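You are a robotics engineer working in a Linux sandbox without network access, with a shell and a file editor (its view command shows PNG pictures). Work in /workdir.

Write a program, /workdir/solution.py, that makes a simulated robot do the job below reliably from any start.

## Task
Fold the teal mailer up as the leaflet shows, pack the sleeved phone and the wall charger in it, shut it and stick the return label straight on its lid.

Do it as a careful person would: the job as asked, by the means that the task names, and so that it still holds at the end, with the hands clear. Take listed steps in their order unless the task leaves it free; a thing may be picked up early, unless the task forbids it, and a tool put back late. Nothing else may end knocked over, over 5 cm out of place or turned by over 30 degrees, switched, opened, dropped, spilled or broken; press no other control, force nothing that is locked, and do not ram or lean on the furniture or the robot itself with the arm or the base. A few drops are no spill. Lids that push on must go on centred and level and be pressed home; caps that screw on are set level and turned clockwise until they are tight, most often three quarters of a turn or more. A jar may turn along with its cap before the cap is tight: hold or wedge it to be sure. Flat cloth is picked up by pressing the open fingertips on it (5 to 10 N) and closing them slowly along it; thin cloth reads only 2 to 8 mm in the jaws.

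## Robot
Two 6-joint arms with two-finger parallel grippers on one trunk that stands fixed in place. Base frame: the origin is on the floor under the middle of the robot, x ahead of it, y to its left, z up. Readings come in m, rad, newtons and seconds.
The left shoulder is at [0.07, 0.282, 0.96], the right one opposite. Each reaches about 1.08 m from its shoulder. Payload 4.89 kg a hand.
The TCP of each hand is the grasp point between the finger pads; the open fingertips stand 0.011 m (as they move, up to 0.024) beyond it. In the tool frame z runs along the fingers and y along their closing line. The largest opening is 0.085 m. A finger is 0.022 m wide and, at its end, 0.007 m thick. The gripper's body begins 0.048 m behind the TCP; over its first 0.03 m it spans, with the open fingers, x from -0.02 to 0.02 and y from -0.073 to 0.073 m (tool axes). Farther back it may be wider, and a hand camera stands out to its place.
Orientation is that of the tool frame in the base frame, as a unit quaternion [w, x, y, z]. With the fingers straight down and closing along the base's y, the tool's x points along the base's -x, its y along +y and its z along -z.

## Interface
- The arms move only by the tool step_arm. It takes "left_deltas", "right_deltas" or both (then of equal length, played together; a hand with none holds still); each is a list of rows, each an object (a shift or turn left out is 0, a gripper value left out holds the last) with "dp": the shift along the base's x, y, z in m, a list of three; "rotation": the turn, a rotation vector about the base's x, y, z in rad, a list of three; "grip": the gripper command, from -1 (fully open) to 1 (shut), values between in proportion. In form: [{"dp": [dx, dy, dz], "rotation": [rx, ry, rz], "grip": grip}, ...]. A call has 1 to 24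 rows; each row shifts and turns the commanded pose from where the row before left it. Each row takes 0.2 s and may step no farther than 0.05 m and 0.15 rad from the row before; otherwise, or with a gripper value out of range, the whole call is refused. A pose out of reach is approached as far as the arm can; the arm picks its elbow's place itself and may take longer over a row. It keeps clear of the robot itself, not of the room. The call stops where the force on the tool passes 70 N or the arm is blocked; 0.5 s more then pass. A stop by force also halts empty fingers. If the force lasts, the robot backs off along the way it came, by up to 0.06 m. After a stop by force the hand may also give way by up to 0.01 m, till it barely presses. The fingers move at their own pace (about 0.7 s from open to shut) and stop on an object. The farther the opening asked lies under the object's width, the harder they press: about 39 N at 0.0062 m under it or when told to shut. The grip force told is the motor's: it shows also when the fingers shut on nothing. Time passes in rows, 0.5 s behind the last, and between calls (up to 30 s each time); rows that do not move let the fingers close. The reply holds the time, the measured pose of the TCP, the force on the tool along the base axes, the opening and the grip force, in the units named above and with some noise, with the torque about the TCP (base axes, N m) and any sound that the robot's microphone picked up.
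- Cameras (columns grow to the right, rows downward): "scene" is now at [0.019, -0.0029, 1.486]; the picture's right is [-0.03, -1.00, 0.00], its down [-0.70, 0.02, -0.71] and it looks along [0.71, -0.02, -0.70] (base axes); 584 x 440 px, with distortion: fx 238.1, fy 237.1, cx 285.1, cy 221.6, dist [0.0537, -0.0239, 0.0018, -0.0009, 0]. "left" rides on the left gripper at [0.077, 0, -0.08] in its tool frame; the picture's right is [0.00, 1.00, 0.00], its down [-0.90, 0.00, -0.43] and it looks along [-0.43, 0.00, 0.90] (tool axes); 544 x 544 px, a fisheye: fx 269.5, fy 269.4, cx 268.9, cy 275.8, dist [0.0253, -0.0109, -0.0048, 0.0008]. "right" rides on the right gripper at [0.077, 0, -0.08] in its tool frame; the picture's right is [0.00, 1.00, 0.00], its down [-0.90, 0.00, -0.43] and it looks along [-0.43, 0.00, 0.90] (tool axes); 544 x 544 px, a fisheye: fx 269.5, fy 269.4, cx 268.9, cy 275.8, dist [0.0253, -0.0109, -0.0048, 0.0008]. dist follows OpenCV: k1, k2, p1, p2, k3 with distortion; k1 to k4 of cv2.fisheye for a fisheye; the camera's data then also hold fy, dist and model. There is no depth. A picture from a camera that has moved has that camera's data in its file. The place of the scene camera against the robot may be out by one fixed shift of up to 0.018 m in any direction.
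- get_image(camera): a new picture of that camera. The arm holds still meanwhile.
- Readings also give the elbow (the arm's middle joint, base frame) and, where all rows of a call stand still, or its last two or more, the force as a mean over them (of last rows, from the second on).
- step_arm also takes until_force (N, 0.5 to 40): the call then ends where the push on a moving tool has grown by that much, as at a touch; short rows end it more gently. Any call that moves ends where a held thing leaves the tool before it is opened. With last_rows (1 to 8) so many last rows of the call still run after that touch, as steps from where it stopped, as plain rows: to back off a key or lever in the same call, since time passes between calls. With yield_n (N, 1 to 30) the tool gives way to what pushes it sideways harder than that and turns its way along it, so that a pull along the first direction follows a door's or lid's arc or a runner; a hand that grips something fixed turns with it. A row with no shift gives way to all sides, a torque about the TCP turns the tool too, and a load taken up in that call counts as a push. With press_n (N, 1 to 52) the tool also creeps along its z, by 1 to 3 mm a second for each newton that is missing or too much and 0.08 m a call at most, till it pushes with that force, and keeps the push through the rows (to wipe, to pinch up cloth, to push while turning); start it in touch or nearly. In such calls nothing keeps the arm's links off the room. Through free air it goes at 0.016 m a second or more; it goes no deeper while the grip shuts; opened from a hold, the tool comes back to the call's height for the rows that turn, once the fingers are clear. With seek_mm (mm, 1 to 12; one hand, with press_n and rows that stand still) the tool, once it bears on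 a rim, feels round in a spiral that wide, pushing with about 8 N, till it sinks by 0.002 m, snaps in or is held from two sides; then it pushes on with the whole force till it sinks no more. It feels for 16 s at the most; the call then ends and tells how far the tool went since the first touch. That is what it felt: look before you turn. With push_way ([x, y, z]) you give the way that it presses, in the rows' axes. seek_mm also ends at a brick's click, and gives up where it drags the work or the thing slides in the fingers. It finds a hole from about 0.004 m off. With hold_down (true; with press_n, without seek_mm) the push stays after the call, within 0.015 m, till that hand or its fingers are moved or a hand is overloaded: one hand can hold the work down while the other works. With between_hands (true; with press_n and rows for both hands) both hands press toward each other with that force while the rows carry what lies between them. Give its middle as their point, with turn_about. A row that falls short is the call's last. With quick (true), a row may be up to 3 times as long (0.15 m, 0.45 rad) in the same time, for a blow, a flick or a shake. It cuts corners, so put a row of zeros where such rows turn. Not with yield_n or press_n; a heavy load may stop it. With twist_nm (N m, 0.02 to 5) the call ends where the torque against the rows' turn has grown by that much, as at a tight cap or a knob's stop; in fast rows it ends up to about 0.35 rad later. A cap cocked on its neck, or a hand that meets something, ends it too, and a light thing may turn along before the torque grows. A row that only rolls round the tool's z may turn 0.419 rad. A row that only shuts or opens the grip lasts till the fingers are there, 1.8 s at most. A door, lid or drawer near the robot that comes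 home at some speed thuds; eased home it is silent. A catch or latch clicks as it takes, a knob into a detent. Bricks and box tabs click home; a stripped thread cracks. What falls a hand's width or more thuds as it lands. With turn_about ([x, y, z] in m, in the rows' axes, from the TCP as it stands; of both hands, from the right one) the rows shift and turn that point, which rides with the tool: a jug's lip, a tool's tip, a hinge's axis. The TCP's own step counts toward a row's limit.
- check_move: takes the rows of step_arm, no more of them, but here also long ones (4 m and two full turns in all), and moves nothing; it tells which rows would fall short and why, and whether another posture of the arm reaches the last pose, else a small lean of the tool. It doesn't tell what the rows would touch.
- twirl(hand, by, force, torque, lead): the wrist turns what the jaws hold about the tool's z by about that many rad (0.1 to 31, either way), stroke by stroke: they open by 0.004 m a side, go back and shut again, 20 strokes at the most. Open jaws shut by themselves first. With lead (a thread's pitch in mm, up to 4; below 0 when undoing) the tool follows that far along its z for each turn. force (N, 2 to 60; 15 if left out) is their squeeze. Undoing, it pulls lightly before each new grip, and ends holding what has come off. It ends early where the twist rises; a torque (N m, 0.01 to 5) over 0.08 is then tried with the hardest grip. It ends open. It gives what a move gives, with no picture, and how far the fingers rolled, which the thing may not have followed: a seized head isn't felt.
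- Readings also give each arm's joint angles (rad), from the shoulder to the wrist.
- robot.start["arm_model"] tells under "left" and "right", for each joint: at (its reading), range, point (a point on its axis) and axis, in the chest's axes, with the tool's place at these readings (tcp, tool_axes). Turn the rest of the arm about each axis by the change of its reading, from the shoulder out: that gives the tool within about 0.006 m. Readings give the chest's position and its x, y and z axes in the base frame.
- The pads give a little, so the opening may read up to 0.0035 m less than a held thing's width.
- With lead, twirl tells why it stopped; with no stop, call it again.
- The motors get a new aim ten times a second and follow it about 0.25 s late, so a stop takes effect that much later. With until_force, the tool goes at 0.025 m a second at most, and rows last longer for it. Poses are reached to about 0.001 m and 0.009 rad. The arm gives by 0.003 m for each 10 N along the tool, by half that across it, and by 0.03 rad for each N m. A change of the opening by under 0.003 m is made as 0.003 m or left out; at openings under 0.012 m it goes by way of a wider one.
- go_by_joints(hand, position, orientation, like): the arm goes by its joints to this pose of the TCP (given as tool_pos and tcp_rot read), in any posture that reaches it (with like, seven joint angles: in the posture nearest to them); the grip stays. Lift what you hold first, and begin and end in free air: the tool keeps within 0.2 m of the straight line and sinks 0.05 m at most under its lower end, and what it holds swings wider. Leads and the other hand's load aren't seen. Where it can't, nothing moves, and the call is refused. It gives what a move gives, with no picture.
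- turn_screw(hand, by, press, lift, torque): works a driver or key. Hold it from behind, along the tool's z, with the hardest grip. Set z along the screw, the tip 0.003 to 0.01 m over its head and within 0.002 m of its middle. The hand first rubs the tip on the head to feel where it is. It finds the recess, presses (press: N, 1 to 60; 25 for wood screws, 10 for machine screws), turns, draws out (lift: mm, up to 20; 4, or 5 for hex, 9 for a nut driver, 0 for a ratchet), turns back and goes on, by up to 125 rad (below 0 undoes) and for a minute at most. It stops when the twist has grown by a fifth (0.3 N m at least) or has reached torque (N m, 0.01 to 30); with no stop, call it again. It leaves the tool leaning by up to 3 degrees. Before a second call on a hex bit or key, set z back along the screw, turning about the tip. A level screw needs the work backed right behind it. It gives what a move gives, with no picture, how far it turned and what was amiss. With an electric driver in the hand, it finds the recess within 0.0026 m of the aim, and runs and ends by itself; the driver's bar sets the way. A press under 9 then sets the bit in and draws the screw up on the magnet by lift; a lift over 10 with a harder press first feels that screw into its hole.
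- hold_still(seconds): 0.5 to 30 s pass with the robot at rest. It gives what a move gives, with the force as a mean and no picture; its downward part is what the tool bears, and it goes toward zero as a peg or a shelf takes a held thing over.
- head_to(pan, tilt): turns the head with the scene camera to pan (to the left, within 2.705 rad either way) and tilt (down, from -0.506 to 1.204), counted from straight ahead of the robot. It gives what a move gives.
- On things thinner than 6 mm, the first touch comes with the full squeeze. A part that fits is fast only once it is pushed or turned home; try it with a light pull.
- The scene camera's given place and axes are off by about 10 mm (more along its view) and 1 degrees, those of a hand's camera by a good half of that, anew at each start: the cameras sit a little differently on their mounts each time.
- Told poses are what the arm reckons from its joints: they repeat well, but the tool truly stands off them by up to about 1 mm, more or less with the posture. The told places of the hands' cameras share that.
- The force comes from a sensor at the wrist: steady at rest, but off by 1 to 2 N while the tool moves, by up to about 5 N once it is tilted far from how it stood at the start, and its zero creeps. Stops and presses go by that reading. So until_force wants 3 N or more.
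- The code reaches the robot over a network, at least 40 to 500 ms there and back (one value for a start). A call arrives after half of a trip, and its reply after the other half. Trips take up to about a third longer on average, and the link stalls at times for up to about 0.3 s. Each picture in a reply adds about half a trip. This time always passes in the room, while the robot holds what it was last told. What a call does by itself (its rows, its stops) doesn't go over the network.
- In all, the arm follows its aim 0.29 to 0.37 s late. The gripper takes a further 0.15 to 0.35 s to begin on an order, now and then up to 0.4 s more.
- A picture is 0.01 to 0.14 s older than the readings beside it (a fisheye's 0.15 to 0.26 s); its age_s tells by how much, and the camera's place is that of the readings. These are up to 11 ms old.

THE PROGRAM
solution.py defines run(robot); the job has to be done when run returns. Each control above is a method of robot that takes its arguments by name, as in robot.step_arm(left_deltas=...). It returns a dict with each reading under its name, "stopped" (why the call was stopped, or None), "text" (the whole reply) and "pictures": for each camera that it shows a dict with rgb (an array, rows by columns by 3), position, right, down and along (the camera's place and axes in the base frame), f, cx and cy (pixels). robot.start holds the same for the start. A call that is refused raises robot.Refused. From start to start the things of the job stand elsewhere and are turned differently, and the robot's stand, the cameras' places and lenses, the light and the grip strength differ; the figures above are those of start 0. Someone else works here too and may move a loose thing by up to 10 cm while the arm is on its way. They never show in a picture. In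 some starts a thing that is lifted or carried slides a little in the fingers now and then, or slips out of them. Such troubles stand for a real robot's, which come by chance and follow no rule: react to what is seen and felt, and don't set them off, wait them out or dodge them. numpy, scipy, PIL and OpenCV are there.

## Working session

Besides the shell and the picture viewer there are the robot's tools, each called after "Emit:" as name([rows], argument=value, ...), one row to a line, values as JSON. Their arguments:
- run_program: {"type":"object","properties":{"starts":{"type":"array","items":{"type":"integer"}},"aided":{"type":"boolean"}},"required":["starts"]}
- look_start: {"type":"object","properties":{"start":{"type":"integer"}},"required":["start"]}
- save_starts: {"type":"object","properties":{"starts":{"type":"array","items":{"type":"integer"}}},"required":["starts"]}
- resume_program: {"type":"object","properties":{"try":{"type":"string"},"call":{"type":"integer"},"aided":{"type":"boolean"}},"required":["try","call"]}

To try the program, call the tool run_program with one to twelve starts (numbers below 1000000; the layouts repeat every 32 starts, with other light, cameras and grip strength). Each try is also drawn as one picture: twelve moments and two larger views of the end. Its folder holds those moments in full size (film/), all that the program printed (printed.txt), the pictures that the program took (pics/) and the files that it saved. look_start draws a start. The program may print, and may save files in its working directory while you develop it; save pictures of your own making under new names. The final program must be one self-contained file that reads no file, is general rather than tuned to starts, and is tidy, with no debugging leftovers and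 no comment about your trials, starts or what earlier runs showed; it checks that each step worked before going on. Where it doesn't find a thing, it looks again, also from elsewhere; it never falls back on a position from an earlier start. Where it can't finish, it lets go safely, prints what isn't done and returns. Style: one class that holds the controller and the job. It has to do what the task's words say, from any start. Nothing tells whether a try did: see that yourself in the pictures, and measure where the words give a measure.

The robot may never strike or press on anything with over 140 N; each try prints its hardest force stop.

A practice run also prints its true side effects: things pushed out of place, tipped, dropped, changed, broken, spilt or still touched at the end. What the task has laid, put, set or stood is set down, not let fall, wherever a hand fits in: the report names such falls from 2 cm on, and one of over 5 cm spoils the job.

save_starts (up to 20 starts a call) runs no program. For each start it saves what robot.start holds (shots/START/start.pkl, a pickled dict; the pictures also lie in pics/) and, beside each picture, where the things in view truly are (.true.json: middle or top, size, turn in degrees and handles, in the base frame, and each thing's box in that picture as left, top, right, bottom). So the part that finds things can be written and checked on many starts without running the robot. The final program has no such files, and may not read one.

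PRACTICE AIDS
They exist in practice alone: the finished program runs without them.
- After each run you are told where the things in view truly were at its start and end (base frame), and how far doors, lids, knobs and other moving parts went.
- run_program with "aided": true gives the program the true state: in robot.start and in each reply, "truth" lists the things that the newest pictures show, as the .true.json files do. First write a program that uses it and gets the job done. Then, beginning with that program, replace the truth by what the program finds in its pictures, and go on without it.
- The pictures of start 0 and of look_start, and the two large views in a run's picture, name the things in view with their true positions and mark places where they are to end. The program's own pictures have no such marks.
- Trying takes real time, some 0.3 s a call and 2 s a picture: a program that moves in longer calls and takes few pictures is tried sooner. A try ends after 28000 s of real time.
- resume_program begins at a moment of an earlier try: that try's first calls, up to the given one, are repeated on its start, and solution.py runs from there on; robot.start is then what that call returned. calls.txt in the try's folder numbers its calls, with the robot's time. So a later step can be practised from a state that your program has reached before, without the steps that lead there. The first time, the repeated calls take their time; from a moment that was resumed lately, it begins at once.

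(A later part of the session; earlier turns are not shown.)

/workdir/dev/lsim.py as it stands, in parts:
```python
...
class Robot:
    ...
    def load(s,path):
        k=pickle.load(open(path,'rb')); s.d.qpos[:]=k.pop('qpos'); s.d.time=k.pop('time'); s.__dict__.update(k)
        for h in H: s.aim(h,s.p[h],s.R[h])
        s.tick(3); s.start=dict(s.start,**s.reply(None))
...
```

```bash
cd /workdir; cat src/d_align.py src/e_fold.py
```

```text
    # ------------------------------------------------------------------ laying the blank ready

    def pose(self):
        return np.array([*self.origin[:2], np.degrees(np.arctan2(self.axes[1, 0], self.axes[0, 0]))])

    def obstacles(self):
        return np.vstack([footprint(thing) for thing in self.things.values()])

    def work_pose(self):
        """Square to the table, the front wall over its edge, as near the middle as the things allow."""
        points = self.obstacles()
        for y in np.arange(-120.0, self.table_right + 165, -5):
            if clearance(np.array([self.table_front + 16, y, -90]), points) > 35:
                break
        return np.array([self.table_front + 16, y, -90])

    def drag_route(self, goal):
        """Poses from here to the goal, swerving to the right as far as the things require."""
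        start, points, best = self.pose(), self.obstacles(), None
        change = np.array([*(goal - start)[:2], wrap(goal[2] - start[2])])
        t = np.linspace(0, 1, 25)[:, None]
        pivot = np.array([0.0, 50.0])
        ends = [pose[:2] + flat(pose[2]) @ pivot for pose in (start, goal)]
        for swerve in range(0, 160, 15):
            yaws = start[2] + change[2] * np.clip((t[:, 0] - 0.12 * (swerve > 0)) / (1 - 0.2 * (swerve > 0)), 0, 1)
            pivots = ends[0] + t * (ends[1] - ends[0]) - [0, swerve] * np.minimum(1, np.minimum(5 * t, 5 - 5 * t))
            route = np.array([[*(p - flat(yaw) @ pivot), yaw] for p, yaw in zip(pivots, yaws)])
            room = [clearance(pose, points) for pose in route]
            score = min(0.0, *(np.array(room) - np.minimum(20, room[0] + 60 * t[:, 0] - 1)))
            if pivots[:, 1].min() < self.table_right + 90 and best:
                break
            if best is None or score > best[0] + 0.5:
                best = score, route
        return best[1]

    def drag_spots(self, route):
        """Two spots of the blank that stay over the table and in reach, one for each hand."""
        grid = np.array([(x, y) for x in range(-140, 141, 20) for y in range(-90, 200, 20)], float)
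        for corner in rectangle(-14, 14, -14, 14):
            grid = grid[np.min([distance_to(panel[3], grid + corner) for panel in PANELS.values()], axis=0) < 0.1]
        tracks = np.array([grid @ flat(pose[2]).T + pose[:2] for pose in route])
        usable = ((tracks[..., 0] > self.table_front + 22) & (tracks[..., 1] > self.table_right + 22)).all(0)
        reach = {hand: np.linalg.norm(tracks - [60, -420 * s], axis=-1).max(0) for hand, s in SIDE.items()}
        apart = (tracks[:, :, None, 1] - tracks[:, None, :, 1]).min(0)
        score = np.minimum(apart, 190) - np.maximum(reach['left'] - 900, 0)[:, None] - np.maximum(reach['right'] - 900, 0)
        score = score - 0.1 * np.linalg.norm((grid[:, None] + grid) / 2 - [0, 40], axis=-1)
        score[~usable], score[:, ~usable] = -1e3, -1e3
        left, right = np.unravel_index(score.argmax(), score.shape)
        return {'left': grid[left], 'right': grid[right]}, score.max()

    def drag(self, route):
        """Both hands press on the blank and slide it along as much of the route as one hold allows."""
        for count in range(len(route), 3, -2):
            spots, score = self.drag_spots(route[:count])
            if score > 120:
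                break
        route = route[:count]
        down, slide, up = {}, {}, {}
        for hand, s in SIDE.items():
            rot = tool([0.25, s * 0.36, -1], [-1, 0, 0])
            track = [np.array([*(flat(pose[2]) @ spots[hand] + pose[:2]), TABLE + CARD]) for pose in route]
            rise = 11 * abs(rot[2, 0]) + 7.3 * abs(rot[2, 1])
            down[hand] = [Way(track[0] + 100 * Z, rot, SHUT), Way(track[0] + (rise + 8) * Z),
                          Way(track[0] + (rise - 7) * Z, speed=50)]
            every = max(1, int(12 * len(route) / max(1, np.abs(np.diff(route, axis=0)).sum(0) @ [1, 1, 2])))
            slide[hand] = [Way(point + (rise - 7) * Z, speed=1e4) for point in track[:0:-every][::-1]]
            beyond = track[-1] + 3.0 * unit(track[-1] - track[-2] + 1e-6 * X)       # the arm gives by this much
            slide[hand].append(Way(beyond + (rise - 7) * Z))
            up[hand] = [Way(beyond + (rise + 8) * Z, speed=60), Way(beyond + 110 * Z)]
        self.move({hand: path[:1] for hand, path in down.items()})
        self.move({hand: path[1:] for hand, path in down.items()})
        self.say('pressed %s %s' % (spots, route[-1]))
        self.move(slide)
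        self.say('slid')
        self.move(up)

    def lay_ready(self):
        goal = self.work_pose()
        for _ in range(8):
            self.find_blank()
            error = self.pose() - goal
            print('goal', goal, 'pose', self.pose())
            if abs(error[0]) < 4 and abs(error[1]) < 12 and abs(wrap(error[2])) < 2:
                return
            self.drag(self.drag_route(goal))
        raise Failed('the blank could not be laid at the edge of the table')

    # ------------------------------------------------------------------ folding

    def touching(self, point, normal, rot, **rest):
        """The waypoint at which the shut fingertips touch a face at `point`, from the side `normal`."""
        normal = np.asarray(normal, float)
        stand_off = 11.0 * abs(rot[:, 0] @ normal) + 7.3 * abs(rot[:, 1] @ normal)
        return self.at(np.asarray(point, float) + stand_off * normal, rot, **rest)

    def behind(self, hinge, outward, angle, reach, rot, **rest):
        """The fingertips on the outer face of a panel that is folded up by `angle` about a level crease."""
        outward = np.asarray(outward, float)
        normal = sin(angle) * outward - cos(angle) * Z
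        point = np.asarray(hinge, float) + reach * (cos(angle) * outward + sin(angle) * Z) + CARD / 2 * normal
        return self.touching(point, normal, rot, **rest)

    def press_path(self, spot, along, camera, sink=12.0):
        """The path on which a hand comes down to hold the card against the table."""
        rot = tool(along, camera)
        tip = self.touching([*spot, CARD], Z, rot).tip
        rot = self.axes @ rot
        return [Way(tip + 90 * Z - 40 * rot[:, 2], rot, SHUT), Way(tip + 10 * Z), Way(tip - sink * Z, speed=50)]

    def hold_base(self, hand):
        s = SIDE[hand]
        return self.press_path([s * 20, 5], [-s * 0.3, 0.26, -1], [s, -1, 0], 14)

    def lift_off(self, hand):
        tip, rot = self.aim[hand][:2]
        return [Way(tip + 18 * Z, speed=80), Way(tip + 100 * Z - 40 * rot[:, 2])]

    def aside(self, hand):
        """Where a hand waits, looking at the mailer."""
        s = SIDE[hand]
        return self.at([s * 170, -10, 170], tool([-s * 0.55, 0.15, -1], [s, -0.5, 0]), SHUT)

    def change_hands(self, holder):
        """This hand takes over holding the base down, and the other goes aside."""
        other = OTHER[holder]
        self.move({other: self.lift_off(other) + [self.aside(other)], holder: [self.aside(holder)]})
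        self.find_box()
        self.go(holder, self.hold_base(holder))

    def fold_walls(self):
        self.fold_back_wall()
        self.find_box()
        self.fold_front_wall()
        self.find_box()
        self.fold_ears('left')
        self.change_hands('left')
        self.fold_ears('right')
        self.find_box()
        self.raise_side_wall('right')
        self.find_box()
        self.stand_walls_up()
        self.lock_side_wall('right')
        self.fold_rest()

    def fold_rest(self):
        self.find_box()
        self.fold_flap()
        self.find_box()
        self.fold_wing('right')
        self.change_hands('right')
        self.raise_side_wall('left')
        self.find_box()
        self.lock_side_wall('left')
        self.find_box()
        self.fold_wing('left')
        self.draw_in('right')
        self.find_box()

    def edge(self, x):
        """Where the table's front edge runs under the mailer, at this x."""
        return (self.table_front - self.origin[0] - x * self.axes[0, 0]) / self.axes[0, 1]

    def fold_back_wall(self):
        """The left hand tips the blank over the table's edge, so that the right one gets under the lid."""
        steep, low = (tool([0, cos(pitch), -sin(pitch)], -Y) for pitch in (55, 32))
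        edge = self.edge(0)

        def tipping(angle):
            return self.touching([-20, edge - 75 * cos(angle), CARD - 75 * sin(angle)], Z, steep)

        def under_lid(angle, x=104.0, roll=-90.0, reach=112.0):
            t = min(angle, 90) / 90
            rot = tool([-cos(20 + 12 * t), 0.25 * (1 - t), -sin(20 + 12 * t)], [0, sin(roll * t), cos(roll * t)])
            return self.behind([x, 52.5, 1.5], Y, angle, reach, rot)

        self.move({'left': [tipping(-40)._replace(gap=SHUT), tipping(-8)],
                   'right': [self.at([190, 150, 130], None, SHUT)._replace(rot=under_lid(16).rot), under_lid(16, 165)]})
        self.go('left', [tipping(19)], 50)
        self.say('tipped')
        self.go('right', [under_lid(16)], 150)
        self.say('under')
        hold = self.touching([25, edge + 19, CARD], Z, low)
        self.go('left', [tipping(-12)._replace(speed=60), Way(hold.tip + 30 * Z, hold.rot), Way(hold.tip - 16 * Z, speed=50)])
        self.say('held')
        self.go('right', [under_lid(a) for a in [*span(16, 136, 12), *span(136, 55, 27)]], 130)
        self.say('raised')

        def on_wall(angle, x=-20.0, reach=48.0):
            rot = tool([-cos(62), 0, -sin(62)], [-0.5, 0.85, 0.2])
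            return self.behind([x, 52.5, 1.5], Y, angle, reach - max(angle - 135, 0) / 6, rot)

        onto = [under_lid(a, 92, 70, 175 - 0.65 * a) for a in span(30, 124, 19)]
        onto += [on_wall(124, 75, 94), on_wall(126, 20, 80), on_wall(126)]
        self.move({'left': [Way(hold.tip + 25 * Z, speed=80), self.at([-90, -40, 70])]
                   + self.press_path([-182, 20], [0.33, 0.1, -1], -Y, 16),
                   'right': [under_lid(45, 165), under_lid(45, 165, 70, 143)]})
        self.say('held')
        self.go('right', onto, 130)
        self.say('on wall')
        self.go('right', [on_wall(a) for a in span(126, 166, 10)] + [self.at([-20, 16, 5]), Way(wait=2.0)], 50)
        self.say('over')
        self.go('right', [on_wall(a) for a in span(166, 126, 20)] + onto[:0:-1] + [under_lid(68, 170, 70, 130)], 150)
        self.say('back wall')

    def fold_front_wall(self):
        def under_wall(angle):
            pitch = np.interp(angle, [0, 60, 130, 170], [48, 41, 41, 56])
            x, reach = np.interp(angle, [60, 130], [-35, -20]), 46 - max(angle - 135, 0) / 6
            return self.behind([x, -52.5, 1.5], -Y, angle, reach, tool([0.15 * min(angle, 60) / 60, cos(pitch), -sin(pitch)], -Y))

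        steep = tool([0, cos(55), -sin(55)], -Y)
        press = self.press_path([22, 24], [-0.45, 0.17, -1], [0.2, -1, 0], 15)
        self.go('right', [self.at([190, 60, 130]), self.at([150, -30, 90])._replace(rot=press[0].rot), self.at([22, -20, 40])]
                + press[1:])
        self.go('left', self.lift_off('left') + [self.at([-35, -126, 50], steep, SHUT), self.at([-35, -126, -26])])
        self.say('held')
        self.go('left', [self.at([-35, -97, -26])] + [under_wall(a) for a in span(0, 166, 12)]
                + [self.at([-20, -13, 6]), Way(wait=2.0)], 70)
        self.say('over')
        self.go('left', [under_wall(a) for a in span(166, 80, 25)] + [self.at([-60, -110, 70])], 150)
        self.say('front wall')

    def fold_ears(self, hand, ends=(1, -1)):
        """One finger sweeps the back ear and then the front ear round, past square."""
        s = SIDE[hand]
        finger = tool([-s * cos(35), 0, -sin(35)], -Y)
        path = [self.at([s * 200, -60, 110], finger, SHUT)]
        for end in ends:
            def behind_ear(angle, height=18.0):
                reach, behind = 34.0, 1.5 + 11 * abs(cos(angle)) + 4 * abs(sin(angle))
                return self.at([s * (84.7 + reach * cos(angle) + behind * sin(angle)),
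                                end * (53.5 - reach * sin(angle) + behind * cos(angle)), height])
            path += [self.at([s * 160, end * 112, 40]), self.at([s * 104, end * 112, 18])]
            path += [behind_ear(a)._replace(speed=70) for a in span(-42, 164, 21)] + [Way(wait=2.0)]
            self.go(hand, path)
            self.say('over')
            path = [behind_ear(a)._replace(speed=120) for a in span(164, 80, 30)] + [self.at([s * 150, end * 20, 50])]
        self.go(hand, path)
        self.say('ears')

    def raise_side_wall(self, hand):
        """A finger gets under the overhanging end of a side wall, raises it and bends it over the ears."""
        s = SIDE[hand]

        def finger(pitch, swing):
            return tool([-s * cos(pitch) * cos(swing), cos(pitch) * sin(swing), -sin(pitch)], [-s * 0.3, -1, 0.6 * cos(pitch)])

        y = min(self.edge(s * 195) - 20, -32)

        def under_wall(angle):
            rot = finger(np.interp(angle, [0, 90], [30, 42]), np.interp(angle, [0, 90], [35, 20]))
            return self.behind([s * 88, np.interp(angle, [12, 40], [y, -8]), 1.5], s * X, angle, 102, rot)

        def over_ears(angle):
            rot = finger(np.interp(angle, [90, 225], [42, 68]), 20)
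            return self.behind([s * 86, -8, 60], s * X, angle, 42, rot)

        start = under_wall(0)
        self.go(hand, [self.at([s * 235, y - 12, 70], None, SHUT)._replace(rot=start.rot), self.at([s * 235, y - 12, -24])])
        self.say('ready')
        self.go(hand, [self.at([s * 192, y, -24])] + [under_wall(a) for a in span(0, 90, 10)], 90)
        self.say('up')
        self.go(hand, [over_ears(a) for a in span(90, 204, 15)] + [Way(wait=2.5)], 70)
        self.say('over')
        self.go(hand, [over_ears(a) for a in span(204, 150, 27)] + [self.at([s * 110, -8, 135]), self.at([s * 190, -20, 130])], 150)
        self.say('raised')

    def stand_walls_up(self):
        """The right hand sets the front and back wall upright: leaning, their ears stand too high."""
        side, front = tool([-cos(32), 0, -sin(32)], -Y), tool([-0.5, 0.42, -0.75], -Y)
        self.go('right', [self.at([200, 110, 130], side, SHUT), self.behind([175, 52.5, 1.5], Y, 62, 125, side)]
                + [self.behind([106, 52.5, 1.5], Y, a, 125, side) for a in (62, 76, 92)], 150)
        self.say('back up')
        self.go('right', [self.behind([106, 52.5, 1.5], Y, 80, 125, side), self.at([200, 85, 130]), self.at([190, -110, 110]),
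                          self.behind([30, -52.5, 1.5], -Y, 55, 50, front)]
                + [self.behind([30, -52.5, 1.5], -Y, a, 50, front, speed=60) for a in (75, 93)])
        self.say('front up')
        self.go('right', [self.at([40, -100, 60]), self.at([190, -90, 120])])
        self.say('upright')

    def lock_side_wall(self, hand):
        """One finger holds the outer wall up from outside; the other turns the inner wall down to it."""
        s = SIDE[hand]

        def jaws(outside, inside):
            across = np.subtract(outside, inside)
            gap = np.linalg.norm(across)
            along = np.array([s * across[1], 0, -across[0]]) / gap
            x, z = np.add(outside, inside) / 2
            return self.at([s * x, -3, z], tool(along * cos(15) + Y * sin(15), -Y), gap)

        def rolling(angle):
            # Pushed near its foot, and slightly upward, the inner wall rides over the floor to the slots.
            reach = np.interp(angle, [190, 240, 270], [37, 51, 40])
            inside = np.array([82 + reach * cos(angle) - 1.5 * sin(angle), 61 + reach * sin(angle) + 1.5 * cos(angle)])
            return jaws([90.0, min(43, inside[1])], inside)

        def nearing(x, z):
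            return jaws([x + 35, z - 52], [x, z])

        self.go(hand, [nearing(175, 100), nearing(145, 87), nearing(85, 90)._replace(speed=90), rolling(128)._replace(speed=70)])
        self.say('raised')
        self.go(hand, [rolling(a) for a in span(128, 240, 10)], 45)
        self.say('half')
        self.go(hand, [rolling(a) for a in span(240, 264, 6)] + [rolling(270)._replace(gap=8, wait=0.6)], 25)
        self.say('shut')
        self.go(hand, [self.at([s * 85, -3, 6])], 25)
        self.say('clicked')
        self.grip(hand, 18)
        self.go(hand, [self.at([s * 85, -15, 75], speed=100), Way(gap=SHUT, wait=0.6), self.at([s * 83, -3, 69]),
                       self.at([s * 83, -3, 50], speed=30), Way(wait=0.2)])
        self.say('pressed')
        self.go(hand, [self.at([s * 85, -10, 100])])
        self.say('locked')

    def on_lid(self, lid, x, length):
        """The point of the lid's middle plane this far from its hinge, with the lid `lid` above level."""
        return np.array([x, 53.5 - length * cos(lid), 60.0 + length * sin(lid)])

    def fold_flap(self):
        """The right hand takes the flap loosely by its end, and folds it while it bends the lid back."""
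        def fork(lid, flap, reach=27.0, gap=6.0):
            outward = np.array([0, -cos(lid - flap), sin(lid - flap)])
            return self.at(self.on_lid(lid, 38, 101) + reach * outward, tool(-outward, X), gap)

        lid = self.lid_angle()
        self.go('right', [self.at([110, -10, 200]), fork(lid, 0, 85, 70), fork(lid, 0, gap=70)._replace(speed=120)])
        self.grip('right', 6)
        self.say('forked')
        self.go('right', [fork(lid + t * (155 - lid), t * 112) for t in span(0, 1, 0.1)], 120)
        self.say('flap over')
        self.go('right', [fork(155 - t * 32, 112 - t * 52) for t in span(0, 1, 0.25)]
                + [fork(123, 60, gap=24)._replace(wait=0.4), fork(123, 60, 80, 24)], 120)
        self.say('flap')

    def fold_wing(self, hand):
        """One finger sweeps a wing round till it lies on the lid, so that it springs back to square."""
        s, lid = SIDE[hand], self.lid_angle()
        up, ahead = np.array([0, -cos(lid), sin(lid)]), np.array([0, -sin(lid), -cos(lid)])

        def behind_wing(angle, deeper=0.0):
            swing, reach = np.interp(angle, [0, 70, 170], [-22, 0, 80]), np.interp(angle, [0, 60, 180], [42, 40, 36])
            rot = tool(-s * cos(swing) * X - sin(swing) * ahead - 0.7 * up, -up)
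            point = self.on_lid(lid, s * 77, 54) + reach * (s * cos(angle) * X + sin(angle) * ahead) - deeper * ahead
            point = point + CARD / 2 * (s * sin(angle) * X - cos(angle) * ahead)
            return self.at(point + 11 * rot[:, 0] - 6.5 * (cos(swing) * ahead - s * sin(swing) * X), rot, SHUT)

        first = behind_wing(-25)
        self.go(hand, [Way(first.tip + self.axes @ [s * 75, -60, 70], first.rot, SHUT), Way(first.tip + self.axes @ [s * 45, 5, 15]), first])
        self.say('behind')
        self.go(hand, [behind_wing(a) for a in span(-25, 175, 15)] + [behind_wing(175, 18)._replace(wait=0.4)], 70)
        self.say('wing over')
        self.go(hand, [behind_wing(a) for a in span(175, 75, 25)] + [Way(behind_wing(75).tip + self.axes @ [s * 60, -20, 20])], 130)
        self.say('wing')

    def draw_in(self, holder):
        """The holding hand slides the mailer wholly onto the table."""
        tip = self.measured(holder).tip
        self.go(holder, [Way(tip - 6 * Z, speed=60), Way(tip - 6 * Z + (self.table_front + 68 - self.origin[0]) * X, speed=60)])
        self.say('drawn in')
        self.go(holder, self.lift_off(holder) + [self.aside(holder)])

    def hold_rim(self):
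        """The left hand presses on the outer edge of the left wall, clear of the lid."""
        rot = tool([0.3, 0, -1], -X)
        tip = np.array([-94.0, 5, 60.0])
        return [self.at(tip + [-25, 0, 60], rot, SHUT), self.at(tip + 10 * Z), self.at(tip - 13 * Z, speed=50)]

    def shut_lid(self):
        """The right hand draws the lid down; then one finger holds it while the other steers the flap in."""
        def on_back(lid, length):
            pitch = np.interp(lid, [50, 110], [90, 75])
            rot = tool([-0.25, -cos(pitch), -sin(pitch)], X)
            normal = np.array([0, sin(lid), cos(lid)])
            return self.touching(self.on_lid(lid, 0, length) + CARD / 2 * normal, normal, rot, gap=SHUT)

        def jaws(rear, front):
            across = rear - front
            return self.at((rear + front) / 2, tool([0, across[2], -across[1]], X), np.linalg.norm(across))

        def lid_spot(lid):
            return self.on_lid(lid, 0, 76) + CARD / 2 * np.array([0, sin(lid), cos(lid)])

        def astride(lid, flap):
            way = lid - flap
            return jaws(lid_spot(lid), self.on_lid(lid, 0, 101) + 35 * np.array([0, -cos(way), sin(way)])
                        + CARD / 2 * np.array([0, sin(way), cos(way)]))

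        def pressing(lid):
            return jaws(lid_spot(lid), lid_spot(lid) + [0, -54, -12])

        lid = self.lid_angle()
        start = on_back(lid + 12, 92)
        self.move({'left': self.hold_rim(), 'right': [Way(start.tip + self.axes @ [130, -60, 70], start.rot, SHUT),
                                                      Way(start.tip + self.axes @ [30, 0, 70]), start]})
        self.say('behind')
        self.go('right', [on_back(a, np.interp(a, [60, 110], [78, 92])) for a in span(lid + 12, 22, 10)] + [Way(wait=1.5)], 90)
        self.say('lid down')
        self.go('right', [on_back(a, 78) for a in span(22, 75, 20)] + [self.at([0, 35, 185])], 150)
        self.say('lid free')
        self.find_box()
        above = astride(50, 57)
        self.go('right', [Way(above.tip + 50 * Z + 25 * self.axes[:, 1], self.axes @ tool(-Z, X), above.gap),
                          Way(above.tip + 25 * Z + 20 * self.axes[:, 1]), astride(44, 66)._replace(speed=70)])
        self.say('astride')
        self.go('right', [astride(a, f) for a, f in ((42, 80), (40, 95), (37, 108), (33, 120))], 40)
        self.say('steered')
        self.go('right', [astride(a, f) for a, f in ((27, 120), (22, 118))], 40)
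        self.say('entered')
        self.go('right', [jaws(lid_spot(21), lid_spot(21) + [0, -38, -18]), pressing(20)] + [pressing(a) for a in span(20, -6, 4)] + [Way(wait=2.0)], 40)
        self.say('shut')
        self.go('right', [Way(self.aim['right'].tip + 25 * Z, speed=50), Way(self.aim['right'].tip + 80 * Z)])
        self.say('let go')
```

```bash
cd /workdir; cat src/f_pack.py src/z_dev.py; cat dev/cam.py
```

```text
    # ------------------------------------------------------------------ packing

    def room(self, way, ignore):
        """The least distance between the hand at a waypoint and the things on the table."""
        points = hand_points(way)
        return min(distance_to_thing(thing, points) for name, thing in self.things.items() if name not in ignore)

    def plan_grip(self, name):
        """The grip of the left hand with the most room and the least lean that the arm can reach."""
        thing, best = self.things[name], None
        phone = name == 'phone'
        for quarter in (0, 180) if phone else (0, 90, 180, 270):
            ahead = turn(Z, thing.yaw + quarter)[:, 0]
            width = thing.size[0 if quarter % 180 else 1]
            for lean in (14, 24, 34) if phone else (0, 12, 24, 34):
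                for spare in (22, 12):
                    tip = np.array([*thing.top[:2], TABLE + 4 + 11 * sin(lean)]) - 42 * phone * ahead
                    rot, gap = tool(sin(lean) * ahead - cos(lean) * Z, -ahead), min(85.0, width + spare)
                    way = Way(tip - (overhang(width) - overhang(gap)) * rot[:, 2], rot, gap)
                    room = min(self.room(way._replace(tip=way.tip + rise * Z), [name]) for rise in (0, 20, 40))
                    angles, stretch = posture('left', tip + 60 * Z, way.rot)
                    score = min(room, 12) + 0.1 * spare - 0.05 * lean - 0.01 * width \
                        - 400 * max(0, stretch - 0.95) - 0.3 * max(0, abs(angles[3]) - 110)
                    if best is None or score > best[0]:
                        best = score, way, ahead, width, room, stretch
        print('grip', name, best[0], best[2:])
        return best[1:4]

    def pack(self, name):
        thing = self.things[name]
        way, ahead, width = self.plan_grip(name)
        self.go('left', [Way(way.tip + 130 * Z, way.rot, way.gap), Way(way.tip + 25 * Z), way._replace(speed=80)])
        self.say('at ' + name)
        self.grip('left', width - 10)
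        self.say('gripped')
        taken = np.column_stack([ahead, np.cross(Z, ahead), Z])
        if name == 'phone':
            # The hand cannot follow it down between the walls: the far end is set on the floor first.
            lie = turn(Y, 14)
            foot = np.array([62.0, -1.0, CARD]) - lie @ [63, 0, 0]
        else:
            lie = np.eye(3) if width < 50 else turn(Z, 90)
            foot = np.array([0.0, -1.0, CARD + self.things['phone'].size[2]])
        change = self.axes @ lie @ taken.T
        tip = self.world(foot) + change @ (self.aim['left'].tip - [*thing.top[:2], TABLE])
        self.carrying = name
        self.go('left', [Way(self.aim['left'].tip + 20 * Z, speed=80), Way(self.aim['left'].tip + 130 * Z)], 200)
        self.say('lifted')
        self.go('left', [Way(tip + self.axes @ [-110, -35, 115], change @ way.rot), Way(tip + self.axes @ [0, -28, 100]),
                         Way(tip + self.axes @ [0, -8, 55]), Way(tip + 25 * Z), Way(tip + 8 * Z, speed=60)], 200)
        self.say('over the floor')
        self.go('left', [Way(tip - 2 * Z)], 25, touch=4)
        self.say('down')
        self.carrying = None
        self.grip('left', width + 5)
        self.say('let go')
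        self.go('left', [Way(tip + 25 * Z, speed=80), Way(tip + self.axes @ [0, -10, 55]), Way(tip + self.axes @ [0, -30, 100]),
                         Way(tip + self.axes @ [-100, -35, 130])])
        self.say('packed')


SHORT={'front wall':'F','back wall':'B','lid':'Lid','tuck flap':'Tuck'}
for s_,S_ in (('left','l'),('right','r')):
    for a_,b_ in (('front ear','FE'),('back ear','BE'),('outer wall','O'),('wall top','T'),('inner wall','I'),('lid wing','W')): SHORT[s_+' '+a_]=S_+b_
np.set_printoptions(precision=1,suppress=True,linewidth=200)
class Spy:
    def __init__(s,r): s.r=r; s.T={}; s.start=r.start; s.Refused=r.Refused; s.note(r.start); s.n=0
    def note(s,r):
        t=r.get('truth') or []
        s.T.update({x['name']:x for x in (t['things'] if isinstance(t,dict) else t)})
    def __getattr__(s,n):
        f=getattr(s.r,n)
        def g(**kw):
            r=f(**kw); s.note(r); s.n+=1
            if n!='get_image':
                extra=[l for l in r['text'].split('\n') if l and not l.startswith(('stops so','left_','right_','clock','chest','head pan','left joints','right joints'))]
                if extra: print('   >>',' | '.join(e[:170] for e in extra))
            return r
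        return g
class Dev(MailerJob):
    def __init__(s,robot):
        s.raw=robot; spy=Spy(robot); s.shown={}
        if 'left_tool_pos' not in spy.start: spy.start=spy.hold_still(seconds=0.5)
        super().__init__(spy); s.T=spy.T; s.frames=[]
        for h in HANDS:
            if s.aim[h].gap<2: s.aim[h]=s.aim[h]._replace(gap=SHUT)
    def pics(s,*cs):
        if not hasattr(type(s.raw),'report'):
            for c in cs: s.robot.get_image(camera=c)
    def true_things(s):
        T=s.T; g=lambda n,size:Thing(np.array([*T[n]['centre'][:2],0])*1000+Z*(TABLE+size[2]),T[n]['yaw'],np.array(size,float))
        s.things={k:g(n,z) for k,n,z in (('phone','sleeved phone',(126,59,17)),('charger','wall charger',(64,36,22)),('label','return label',(60,85,52.5))) if n in T}
        l=s.things.get('label')
        if l: s.things['block']=Thing(l.top+turn(Z,l.yaw)@[0,17.5,0],l.yaw,np.array([40,66,52.]))
        pad=T.get('orange silicone pad',{'centre':[.707,.423]})['centre']; s.table_front=pad[0]*1000-77; s.table_right=pad[1]*1000-800
    def find_blank(s):
        if not hasattr(type(s.raw),'report'): s.robot.get_image(camera='scene')
        s.true_frame()
    find_box=find_blank
    def lid_angle(s): return 180-s.T['teal mailer back wall']['now']-s.T['teal mailer lid']['now']
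    def true_frame(s):
        t=s.T['teal mailer']; s.origin=np.array([t['centre'][0]*1000,t['centre'][1]*1000,TABLE]); s.axes=turn(Z,t['yaw'])
        if not hasattr(s,'table_front'): s.true_things()
    def say(s,t=''):
        a={SHORT[n[12:]]:round(float(x['now'])) for n,x in s.T.items() if n[12:] in SHORT}
        ch=' '.join(f'{k}={v}' for k,v in a.items() if abs(v-s.shown.get(k,0))>=1); s.shown.update(a)
        b=s.T.get('teal mailer'); bx=''
        if b:
            d=s.local(np.array(b['centre'])*1000); dy=wrap(b['yaw']-np.degrees(np.arctan2(s.axes[1,0],s.axes[0,0])))
            bx='box(%.0f %.0f y%.0f t%.0f)'%(d[0],d[1],dy,b['tilt'])
        for n in('sleeved phone','wall charger','return label'):
            x=s.T.get(n)
            if x:
                d=s.local(np.array(x['centre'])*1000); v=(*d,wrap(x['yaw']-s.pose()[2]),x.get('tilt',0))
                if n in s.shown and np.abs(np.array(x['centre'])*1000-s.shown[n]).max()>1.5: bx+=' %s(%.0f %.0f %.0f y%.0f t%.0f)'%(n.split()[1][:5],*v); del s.shown[n]
                s.shown.setdefault(n,np.array(x['centre'])*1000)
        hs=' '.join('%s(%.0f %.0f %.0f)F(%.0f %.0f %.0f)w%.0f'%(h[0],*s.local(s.measured(h).tip),*(s.force(h)@s.axes),s.gap(h)) for h in HANDS)
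        rep=''
        if hasattr(type(s.raw),'report'): rep='\n        '+s.raw.report(); s.frames.append((t,s.raw.d.qpos.copy()))
        print('%5.1f #%d %s: %s %s %s'%(s.now['clock'],s.robot.n,t,ch,bx,hs)+rep)
import numpy as np, json, cv2
from PIL import Image
def load(path):
    c=json.load(open(path[:-4]+'.json')); c['rgb']=np.array(Image.open(path).convert('RGB'))
    for k in('position','right','down','along','dist'): c[k]=np.array(c[k],float)
    return c
def project(c,P):
    d=np.asarray(P,float)-c['position']
    x=d@c['right'];y=d@c['down'];z=d@c['along']; k=c['dist']
    if c['model']=='fisheye':
        r=np.hypot(x,y)+1e-12; t=np.arctan2(r,z); t2=t*t
        s=t*(1+t2*(k[0]+t2*(k[1]+t2*(k[2]+t2*k[3]))))/r
        u,v=x*s,y*s
        u=np.where(t>1.3,1e3,u)
    else:
        z=np.maximum(z,1e-3);x=x/z;y=y/z;r2=x*x+y*y;s=1+r2*(k[0]+r2*(k[1]+r2*k[4]))
        u=x*s+2*k[2]*x*y+k[3]*(r2+2*x*x); v=y*s+k[2]*(r2+2*y*y)+2*k[3]*x*y
        u=np.where(r2>3,1e3,u)
    return np.stack([c['f']*u+c['cx'],c['fy']*v+c['cy']],-1)
def ray(c,uv):
    uv=np.asarray(uv,float); u=(uv[...,0]-c['cx'])/c['f']; v=(uv[...,1]-c['cy'])/c['fy']; k=c['dist']
    if c['model']=='fisheye':
        rd=np.hypot(u,v)+1e-12; t=rd.copy()
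        for i in range(10):
            t2=t*t; t=rd/(1+t2*(k[0]+t2*(k[1]+t2*(k[2]+t2*k[3]))))
        x,y,z=u/rd*np.sin(t),v/rd*np.sin(t),np.cos(t)
    else:
        x,y=u.copy(),v.copy()
        for i in range(10):
            r2=x*x+y*y;s=1+r2*(k[0]+r2*(k[1]+r2*k[4]))
            x,y=(u-2*k[2]*x*y-k[3]*(r2+2*x*x))/s,(v-k[2]*(r2+2*y*y)-2*k[3]*x*y)/s
        z=np.ones_like(x)
    d=x[...,None]*c['right']+y[...,None]*c['down']+z[...,None]*c['along']
    return d/np.linalg.norm(d,axis=-1,keepdims=True)
def onplane(c,uv,z):
    d=ray(c,uv); return c['position']+d*((z-c['position'][2])/d[...,2])[...,None]
def rect(c,o,ex,ey,xr,yr,res):
    xs=np.arange(xr[0],xr[1],res); ys=np.arange(yr[1],yr[0],-res)
    X,Y=np.meshgrid(xs,ys); P=np.array(o)+X[...,None]*np.array(ex)+Y[...,None]*np.array(ey)
    uv=project(c,P).astype(np.float32)
    return cv2.remap(c['rgb'],uv[...,0],uv[...,1],cv2.INTER_CUBIC)
def tri(obs):
    A=np.zeros((3,3));b=np.zeros(3)
    for c,uv in obs:
        d=ray(c,np.array(uv,float));M=np.eye(3)-np.outer(d,d);A+=M;b+=M@c['position']
    return np.linalg.solve(A,b)
```

View /workdir/start0/pics/000_scene.png

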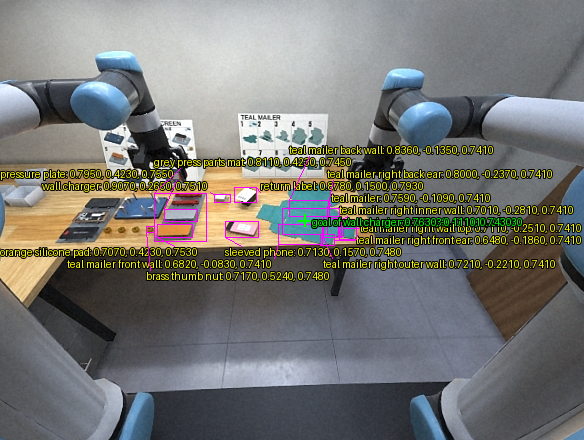

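View /workdir/start0/pics/000_left.png

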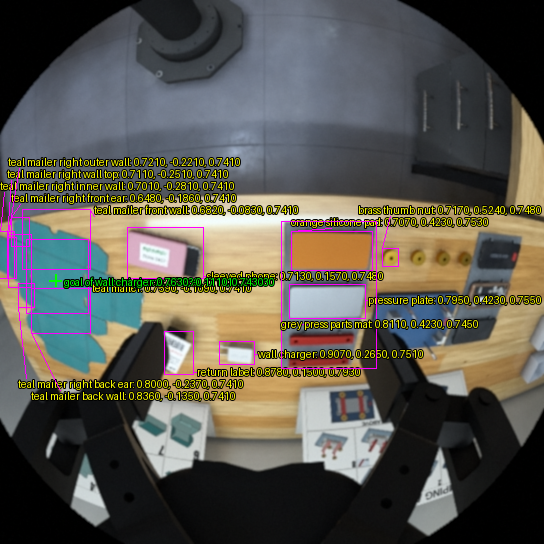

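```bash
cd /workdir; ls runs; python3 -c "
import json
d=json.load(open('shots/0/pics/000_scene.true.json'))
for t in (d['things'] if isinstance(d,dict) else d):
    if 'teal mailer ' not in t['name']: print(t)
"; cat dev/layouts.py dev/build.py dev/mont.py
```

```text
003_start0
004_start0
005_start0
006_start0
007_start0
008_start0
009_start0
010_start0
011_start0
012_start0
013_start0
014_start0
015_start0
016_start0
017_start0
018_start0
019_start0
020_start0
021_start0
022_start0
023_start0
023_start1
023_start15
023_start4
024_start0
024_start15
025_start2
026_start15
027_start0
027_start15
027_start7
028_start0
029_start0
030_start0
031_start0
032_start0
033_start0
034_start0
035_start0
036_start0
037_start0
038_start0
{'name': 'teal mailer', 'centre': [0.759, -0.109, 0.741], 'size': [0.176, 0.105, 0.003], 'yaw': -109.0, 'tilt': 0, 'foot_top_z': [0.74, 0.743], 'box': [282, 208, 327, 234]}
{'name': 'sleeved phone', 'centre': [0.713, 0.157, 0.748], 'size': [0.126, 0.059, 0.017], 'yaw': 75.0, 'tilt': 0, 'foot_top_z': [0.74, 0.757], 'box': [225, 221, 258, 237]}
{'name': 'wall charger', 'centre': [0.907, 0.265, 0.751], 'size': [0.064, 0.036, 0.022], 'yaw': -97.0, 'tilt': 0, 'foot_top_z': [0.74, 0.762], 'box': [214, 194, 230, 202]}
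{'name': 'return label', 'centre': [0.878, 0.15, 0.793], 'size': [0.06, 0.085, 0.0], 'yaw': -120.0, 'tilt': 0, 'foot_top_z': [0.792, 0.793], 'box': [234, 187, 256, 202]}
{'name': 'orange silicone pad', 'centre': [0.707, 0.423, 0.753], 'size': [0.124, 0.058, 0.006], 'yaw': -90.0, 'tilt': 0, 'foot_top_z': [0.75, 0.756], 'box': [157, 224, 192, 237]}
{'name': 'pressure plate', 'centre': [0.795, 0.423, 0.755], 'size': [0.124, 0.058, 0.01], 'yaw': -90.0, 'tilt': 0, 'foot_top_z': [0.75, 0.76], 'box': [164, 209, 197, 221]}
{'name': 'grey press parts mat', 'centre': [0.811, 0.423, 0.745], 'size': [0.144, 0.292, 0.01], 'yaw': -90.0, 'tilt': 0, 'foot_top_z': [0.74, 0.75], 'box': [154, 193, 206, 241]}
{'name': 'brass thumb nut', 'centre': [0.717, 0.524, 0.748], 'size': [0.026, 0.026, 0.016], 'yaw': -90.0, 'tilt': 0, 'foot_top_z': [0.74, 0.756], 'box': [146, 226, 154, 232]}
import json,glob,numpy as np,pickle
def layout(k):
    T={}
    for f in glob.glob(f'/workdir/shots/{k}/pics/*.true.json'):
        d=json.load(open(f)); t=d['things'] if isinstance(d,dict) else d
        for x in t: T[x['name']]=x
    return T
if __name__=='__main__':
    import cv2
    from geo import PANELS
    ims=[]
    for k in range(32):
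        T=layout(k); pad=T.get('orange silicone pad',{}).get('centre')
        if pad is None: print(k,'no pad',list(T)); pad=[0.707,0.423]
        ex=pad[0]-0.077; ey=pad[1]-0.80
        f=lambda n:'%5.0f %5.0f %4.0f'%((T[n]['centre'][0]-ex)*1000,(T[n]['centre'][1]-ey)*1000,T[n]['yaw']) if n in T else '   ?   '
        print('%2d edge %.2f right %.3f |'%(k,ex,ey),' | '.join(f(n) for n in('teal mailer','sleeved phone','wall charger','return label')))
        im=np.full((230,300,3),255,np.uint8); P=lambda p:np.int32(np.stack([(0.75-(p[...,1]-ey))*360,(0.5-(p[...,0]-ex))*360],-1))
        cv2.rectangle(im,tuple(P(np.array([ex,ey]))),tuple(P(np.array([ex+0.435,ey+0.73]))),(200,220,240),-1)
        def put(n,polys,c):
            if n not in T: return
            a=np.radians(T[n]['yaw']);R=np.array([[np.cos(a),-np.sin(a)],[np.sin(a),np.cos(a)]])
            for q in polys: cv2.fillPoly(im,[P(np.array(q)/1000@R.T+T[n]['centre'][:2])],c)
        rect=lambda a,b:[[(-a,-b),(a,-b),(a,b),(-a,b)]]
        put('teal mailer',[p['poly'] for p in PANELS.values()],(140,140,40)); put('sleeved phone',rect(63,30),(150,100,230)); put('wall charger',rect(32,18),(0,0,0)); put('return label',rect(30,42),(0,0,255))
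        cv2.line(im,tuple(P(np.array([ex-0.1,0]))),tuple(P(np.array([ex,0]))),(0,0,0),2)
        cv2.putText(im,'%d e%.2f'%(k,ex),(2,14),0,0.5,(0,0,0)); ims.append(im)
    ims+=[ims[0]*0]*4
    cv2.imwrite('/workdir/v/a.png',np.vstack([np.hstack(ims[i:i+6]) for i in range(0,36,6)]))
"""build.py: solution.py = src/* + the run() body read from stdin (dev runs)"""
import sys,glob
body=sys.stdin.read()
code=''.join(open(f).read() for f in sorted(glob.glob('/workdir/src/*.py')))
open('/workdir/solution.py','w').write(code+'\n\n'+body)
compile(code+'\n\n'+body,'s','exec')
import sys
from PIL import Image, ImageDraw
out=sys.argv[1]; cols=int(sys.argv[2]); sz=int(sys.argv[3]); fs=sys.argv[4:]
rows=(len(fs)+cols-1)//cols
im=Image.new('RGB',(cols*sz,rows*sz))
for i,f in enumerate(fs):
    a=Image.open(f).convert('RGB')
    if 'left' in f.split('/')[-1] or 'right' in f.split('/')[-1]: a=a.rotate(180)
    a=a.resize((sz,int(sz*a.size[1]/a.size[0])),Image.LANCZOS); ImageDraw.Draw(a).text((3,3),f.split('/')[-1],fill=(255,255,0))
    im.paste(a,((i%cols)*sz,(i//cols)*sz))
im.save(out)
```

```bash
cd /workdir; tail -12 runs/038_start0/calls.txt; tail -8 runs/038_start0/printed.txt | cut -c1-300; ls runs/038_start0/pics | tail -12; ls v | head -50; sed -n '/^def run/,$p' solution.py
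```

```text
133 309.7 s get_image
134 309.8 s get_image
135 315.2 s step_arm
136 316.9 s step_arm
137 317.0 s get_image
138 317.1 s get_image
139 317.2 s get_image
140 320.7 s step_arm
141 320.8 s get_image
142 320.9 s get_image
143 321.0 s get_image
144 326.6 s hold_still
303.5 #65 lid free: Lid=34 box(0 0 y0 t0) l(-93 6 58)F(0 -3 22)w0 r(-0 35 184)F(-0 1 0)w0
305.9 #69 astride: rFE=90 Lid=52 Tuck=46 rBE=90 box(0 0 y0 t0) l(-93 6 58)F(0 -2 21)w0 r(-0 -26 116)F(1 1 1)w54
308.3 #70 steered: B=88 rFE=89 Lid=65 Tuck=115 box(0 0 y1 t0) l(-93 6 58)F(1 -1 21)w0 r(-1 -24 92)F(-1 -4 3)w34
309.6 #71 entered: Lid=76 Tuck=114 box(0 1 y1 t0) l(-93 6 58)F(1 -2 21)w0 r(-1 -29 77)F(0 -4 2)w33
315.2 #74 shut: B=91 rFE=90 Lid=92 Tuck=88 rBE=89 box(0 1 y1 t0) l(-93 6 58)F(1 -2 21)w0 r(-0 -48 50)F(0 -0 7)w57
316.9 #75 let go:  box(0 1 y1 t0) l(-93 6 58)F(0 -2 21)w0 r(-1 -48 127)F(-1 0 -0)w56
320.7 #82 clear:  box(0 1 y1 t0) l(-170 -10 171)F(2 -0 1)w0 r(170 -10 169)F(-0 1 1)w0
326.6 #83 later:  box(0 1 y1 t0) l(-170 -10 171)F(2 -0 1)w0 r(170 -10 169)F(0 1 1)w0
170_scene.json
170_scene.png
171_left.json
171_left.png
172_right.json
172_right.png
174_scene.json
174_scene.png
175_left.json
175_left.png
176_right.json
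176_right.png
a.png
a0.png
a15.png
a7.png
b.png
body.py
e_fold_v1.py
mosaic.npy
mosaic.png
o1.txt
o2.txt
s1.pkl
s1_0.pkl
s1_15.pkl
s1_7.pkl
s2_0.pkl
s2_15.pkl
s2_7.pkl
s3.pkl
s3_0.pkl
def run(robot):
    j=Dev(robot); j.pics('scene'); j.true_frame(); j.table_front=630
    j.aim['left']=j.aim['left']._replace(tip=j.aim['left'].tip)
    say=j.say
    def s2(t):
        say(t)
        if t in('flap','wing','packed','lid free','entered'): j.pics('scene','right')
    j.say=s2
    j.move({'left':[j.hold_base('left')[-1]._replace(rot=None)]})
    j.fold_rest(); j.pics('left'); j.true_things()
    j.pack('phone'); j.find_box(); j.pack('charger'); j.find_box()
    j.shut_lid(); j.pics('scene','left','right')
    j.move({'left':j.lift_off('left')+[j.aside('left')],'right':[j.aside('right')]}); j.pics('scene','left','right'); j.say('clear')
    j.rest(5); j.say('later')
```

```bash
cd /workdir; python3 dev/mont.py v/a.png 3 540 runs/038_start0/pics/175_left.png runs/038_start0/pics/176_right.png runs/038_start0/pics/174_scene.png; python3 - <<'E'
import sys; sys.path.insert(0,'dev')
from cam import *
import glob
# leaflet step 8 from any earlier close view
print(glob.glob('runs/00[3-6]*/pics/*.png')[:60])
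E
```

```text
['runs/003_start0/pics/005_right.png', 'runs/003_start0/pics/000_scene.png', 'runs/003_start0/pics/018_right.png', 'runs/003_start0/pics/000_left.png', 'runs/003_start0/pics/011_right.png', 'runs/003_start0/pics/016_right.png', 'runs/003_start0/pics/000_right.png', 'runs/003_start0/pics/002_right.png', 'runs/003_start0/pics/009_right.png', 'runs/003_start0/pics/014_right.png', 'runs/003_start0/pics/007_right.png', 'runs/006_start0/pics/034_right.png', 'runs/006_start0/pics/000_scene.png', 'runs/006_start0/pics/000_left.png', 'runs/006_start0/pics/029_left.png', 'runs/006_start0/pics/021_right.png', 'runs/006_start0/pics/028_right.png', 'runs/006_start0/pics/000_right.png', 'runs/006_start0/pics/031_right.png', 'runs/006_start0/pics/022_left.png', 'runs/006_start0/pics/013_right.png', 'runs/004_start0/pics/044_left.png', 'runs/004_start0/pics/005_right.png', 'runs/004_start0/pics/000_scene.png', 'runs/004_start0/pics/047_left.png', 'runs/004_start0/pics/000_left.png', 'runs/004_start0/pics/022_right.png', 'runs/004_start0/pics/011_right.png', 'runs/004_start0/pics/049_left.png', 'runs/004_start0/pics/029_right.png', 'runs/004_start0/pics/016_right.png', 'runs/004_start0/pics/036_right.png', 'runs/004_start0/pics/000_right.png', 'runs/004_start0/pics/033_right.png', 'runs/004_start0/pics/040_left.png', 'runs/004_start0/pics/053_left.png', 'runs/004_start0/pics/042_left.png', 'runs/004_start0/pics/024_right.png', 'runs/004_start0/pics/031_right.png', 'runs/004_start0/pics/009_right.png', 'runs/004_start0/pics/014_right.png', 'runs/004_start0/pics/007_right.png', 'runs/004_start0/pics/027_right.png', 'runs/004_start0/pics/020_right.png', 'runs/005_start0/pics/032_right.png', 'runs/005_start0/pics/000_scene.png', 'runs/005_start0/pics/018_right.png', 'runs/005_start0/pics/000_left.png',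 'runs/005_start0/pics/008_left.png', 'runs/005_start0/pics/022_right.png', 'runs/005_start0/pics/029_right.png', 'runs/005_start0/pics/006_left.png', 'runs/005_start0/pics/016_right.png', 'runs/005_start0/pics/000_right.png', 'runs/005_start0/pics/010_left.png', 'runs/005_start0/pics/027_right.png', 'runs/005_start0/pics/003_left.png', 'runs/005_start0/pics/020_right.png', 'runs/005_start0/pics/025_right.png']
```

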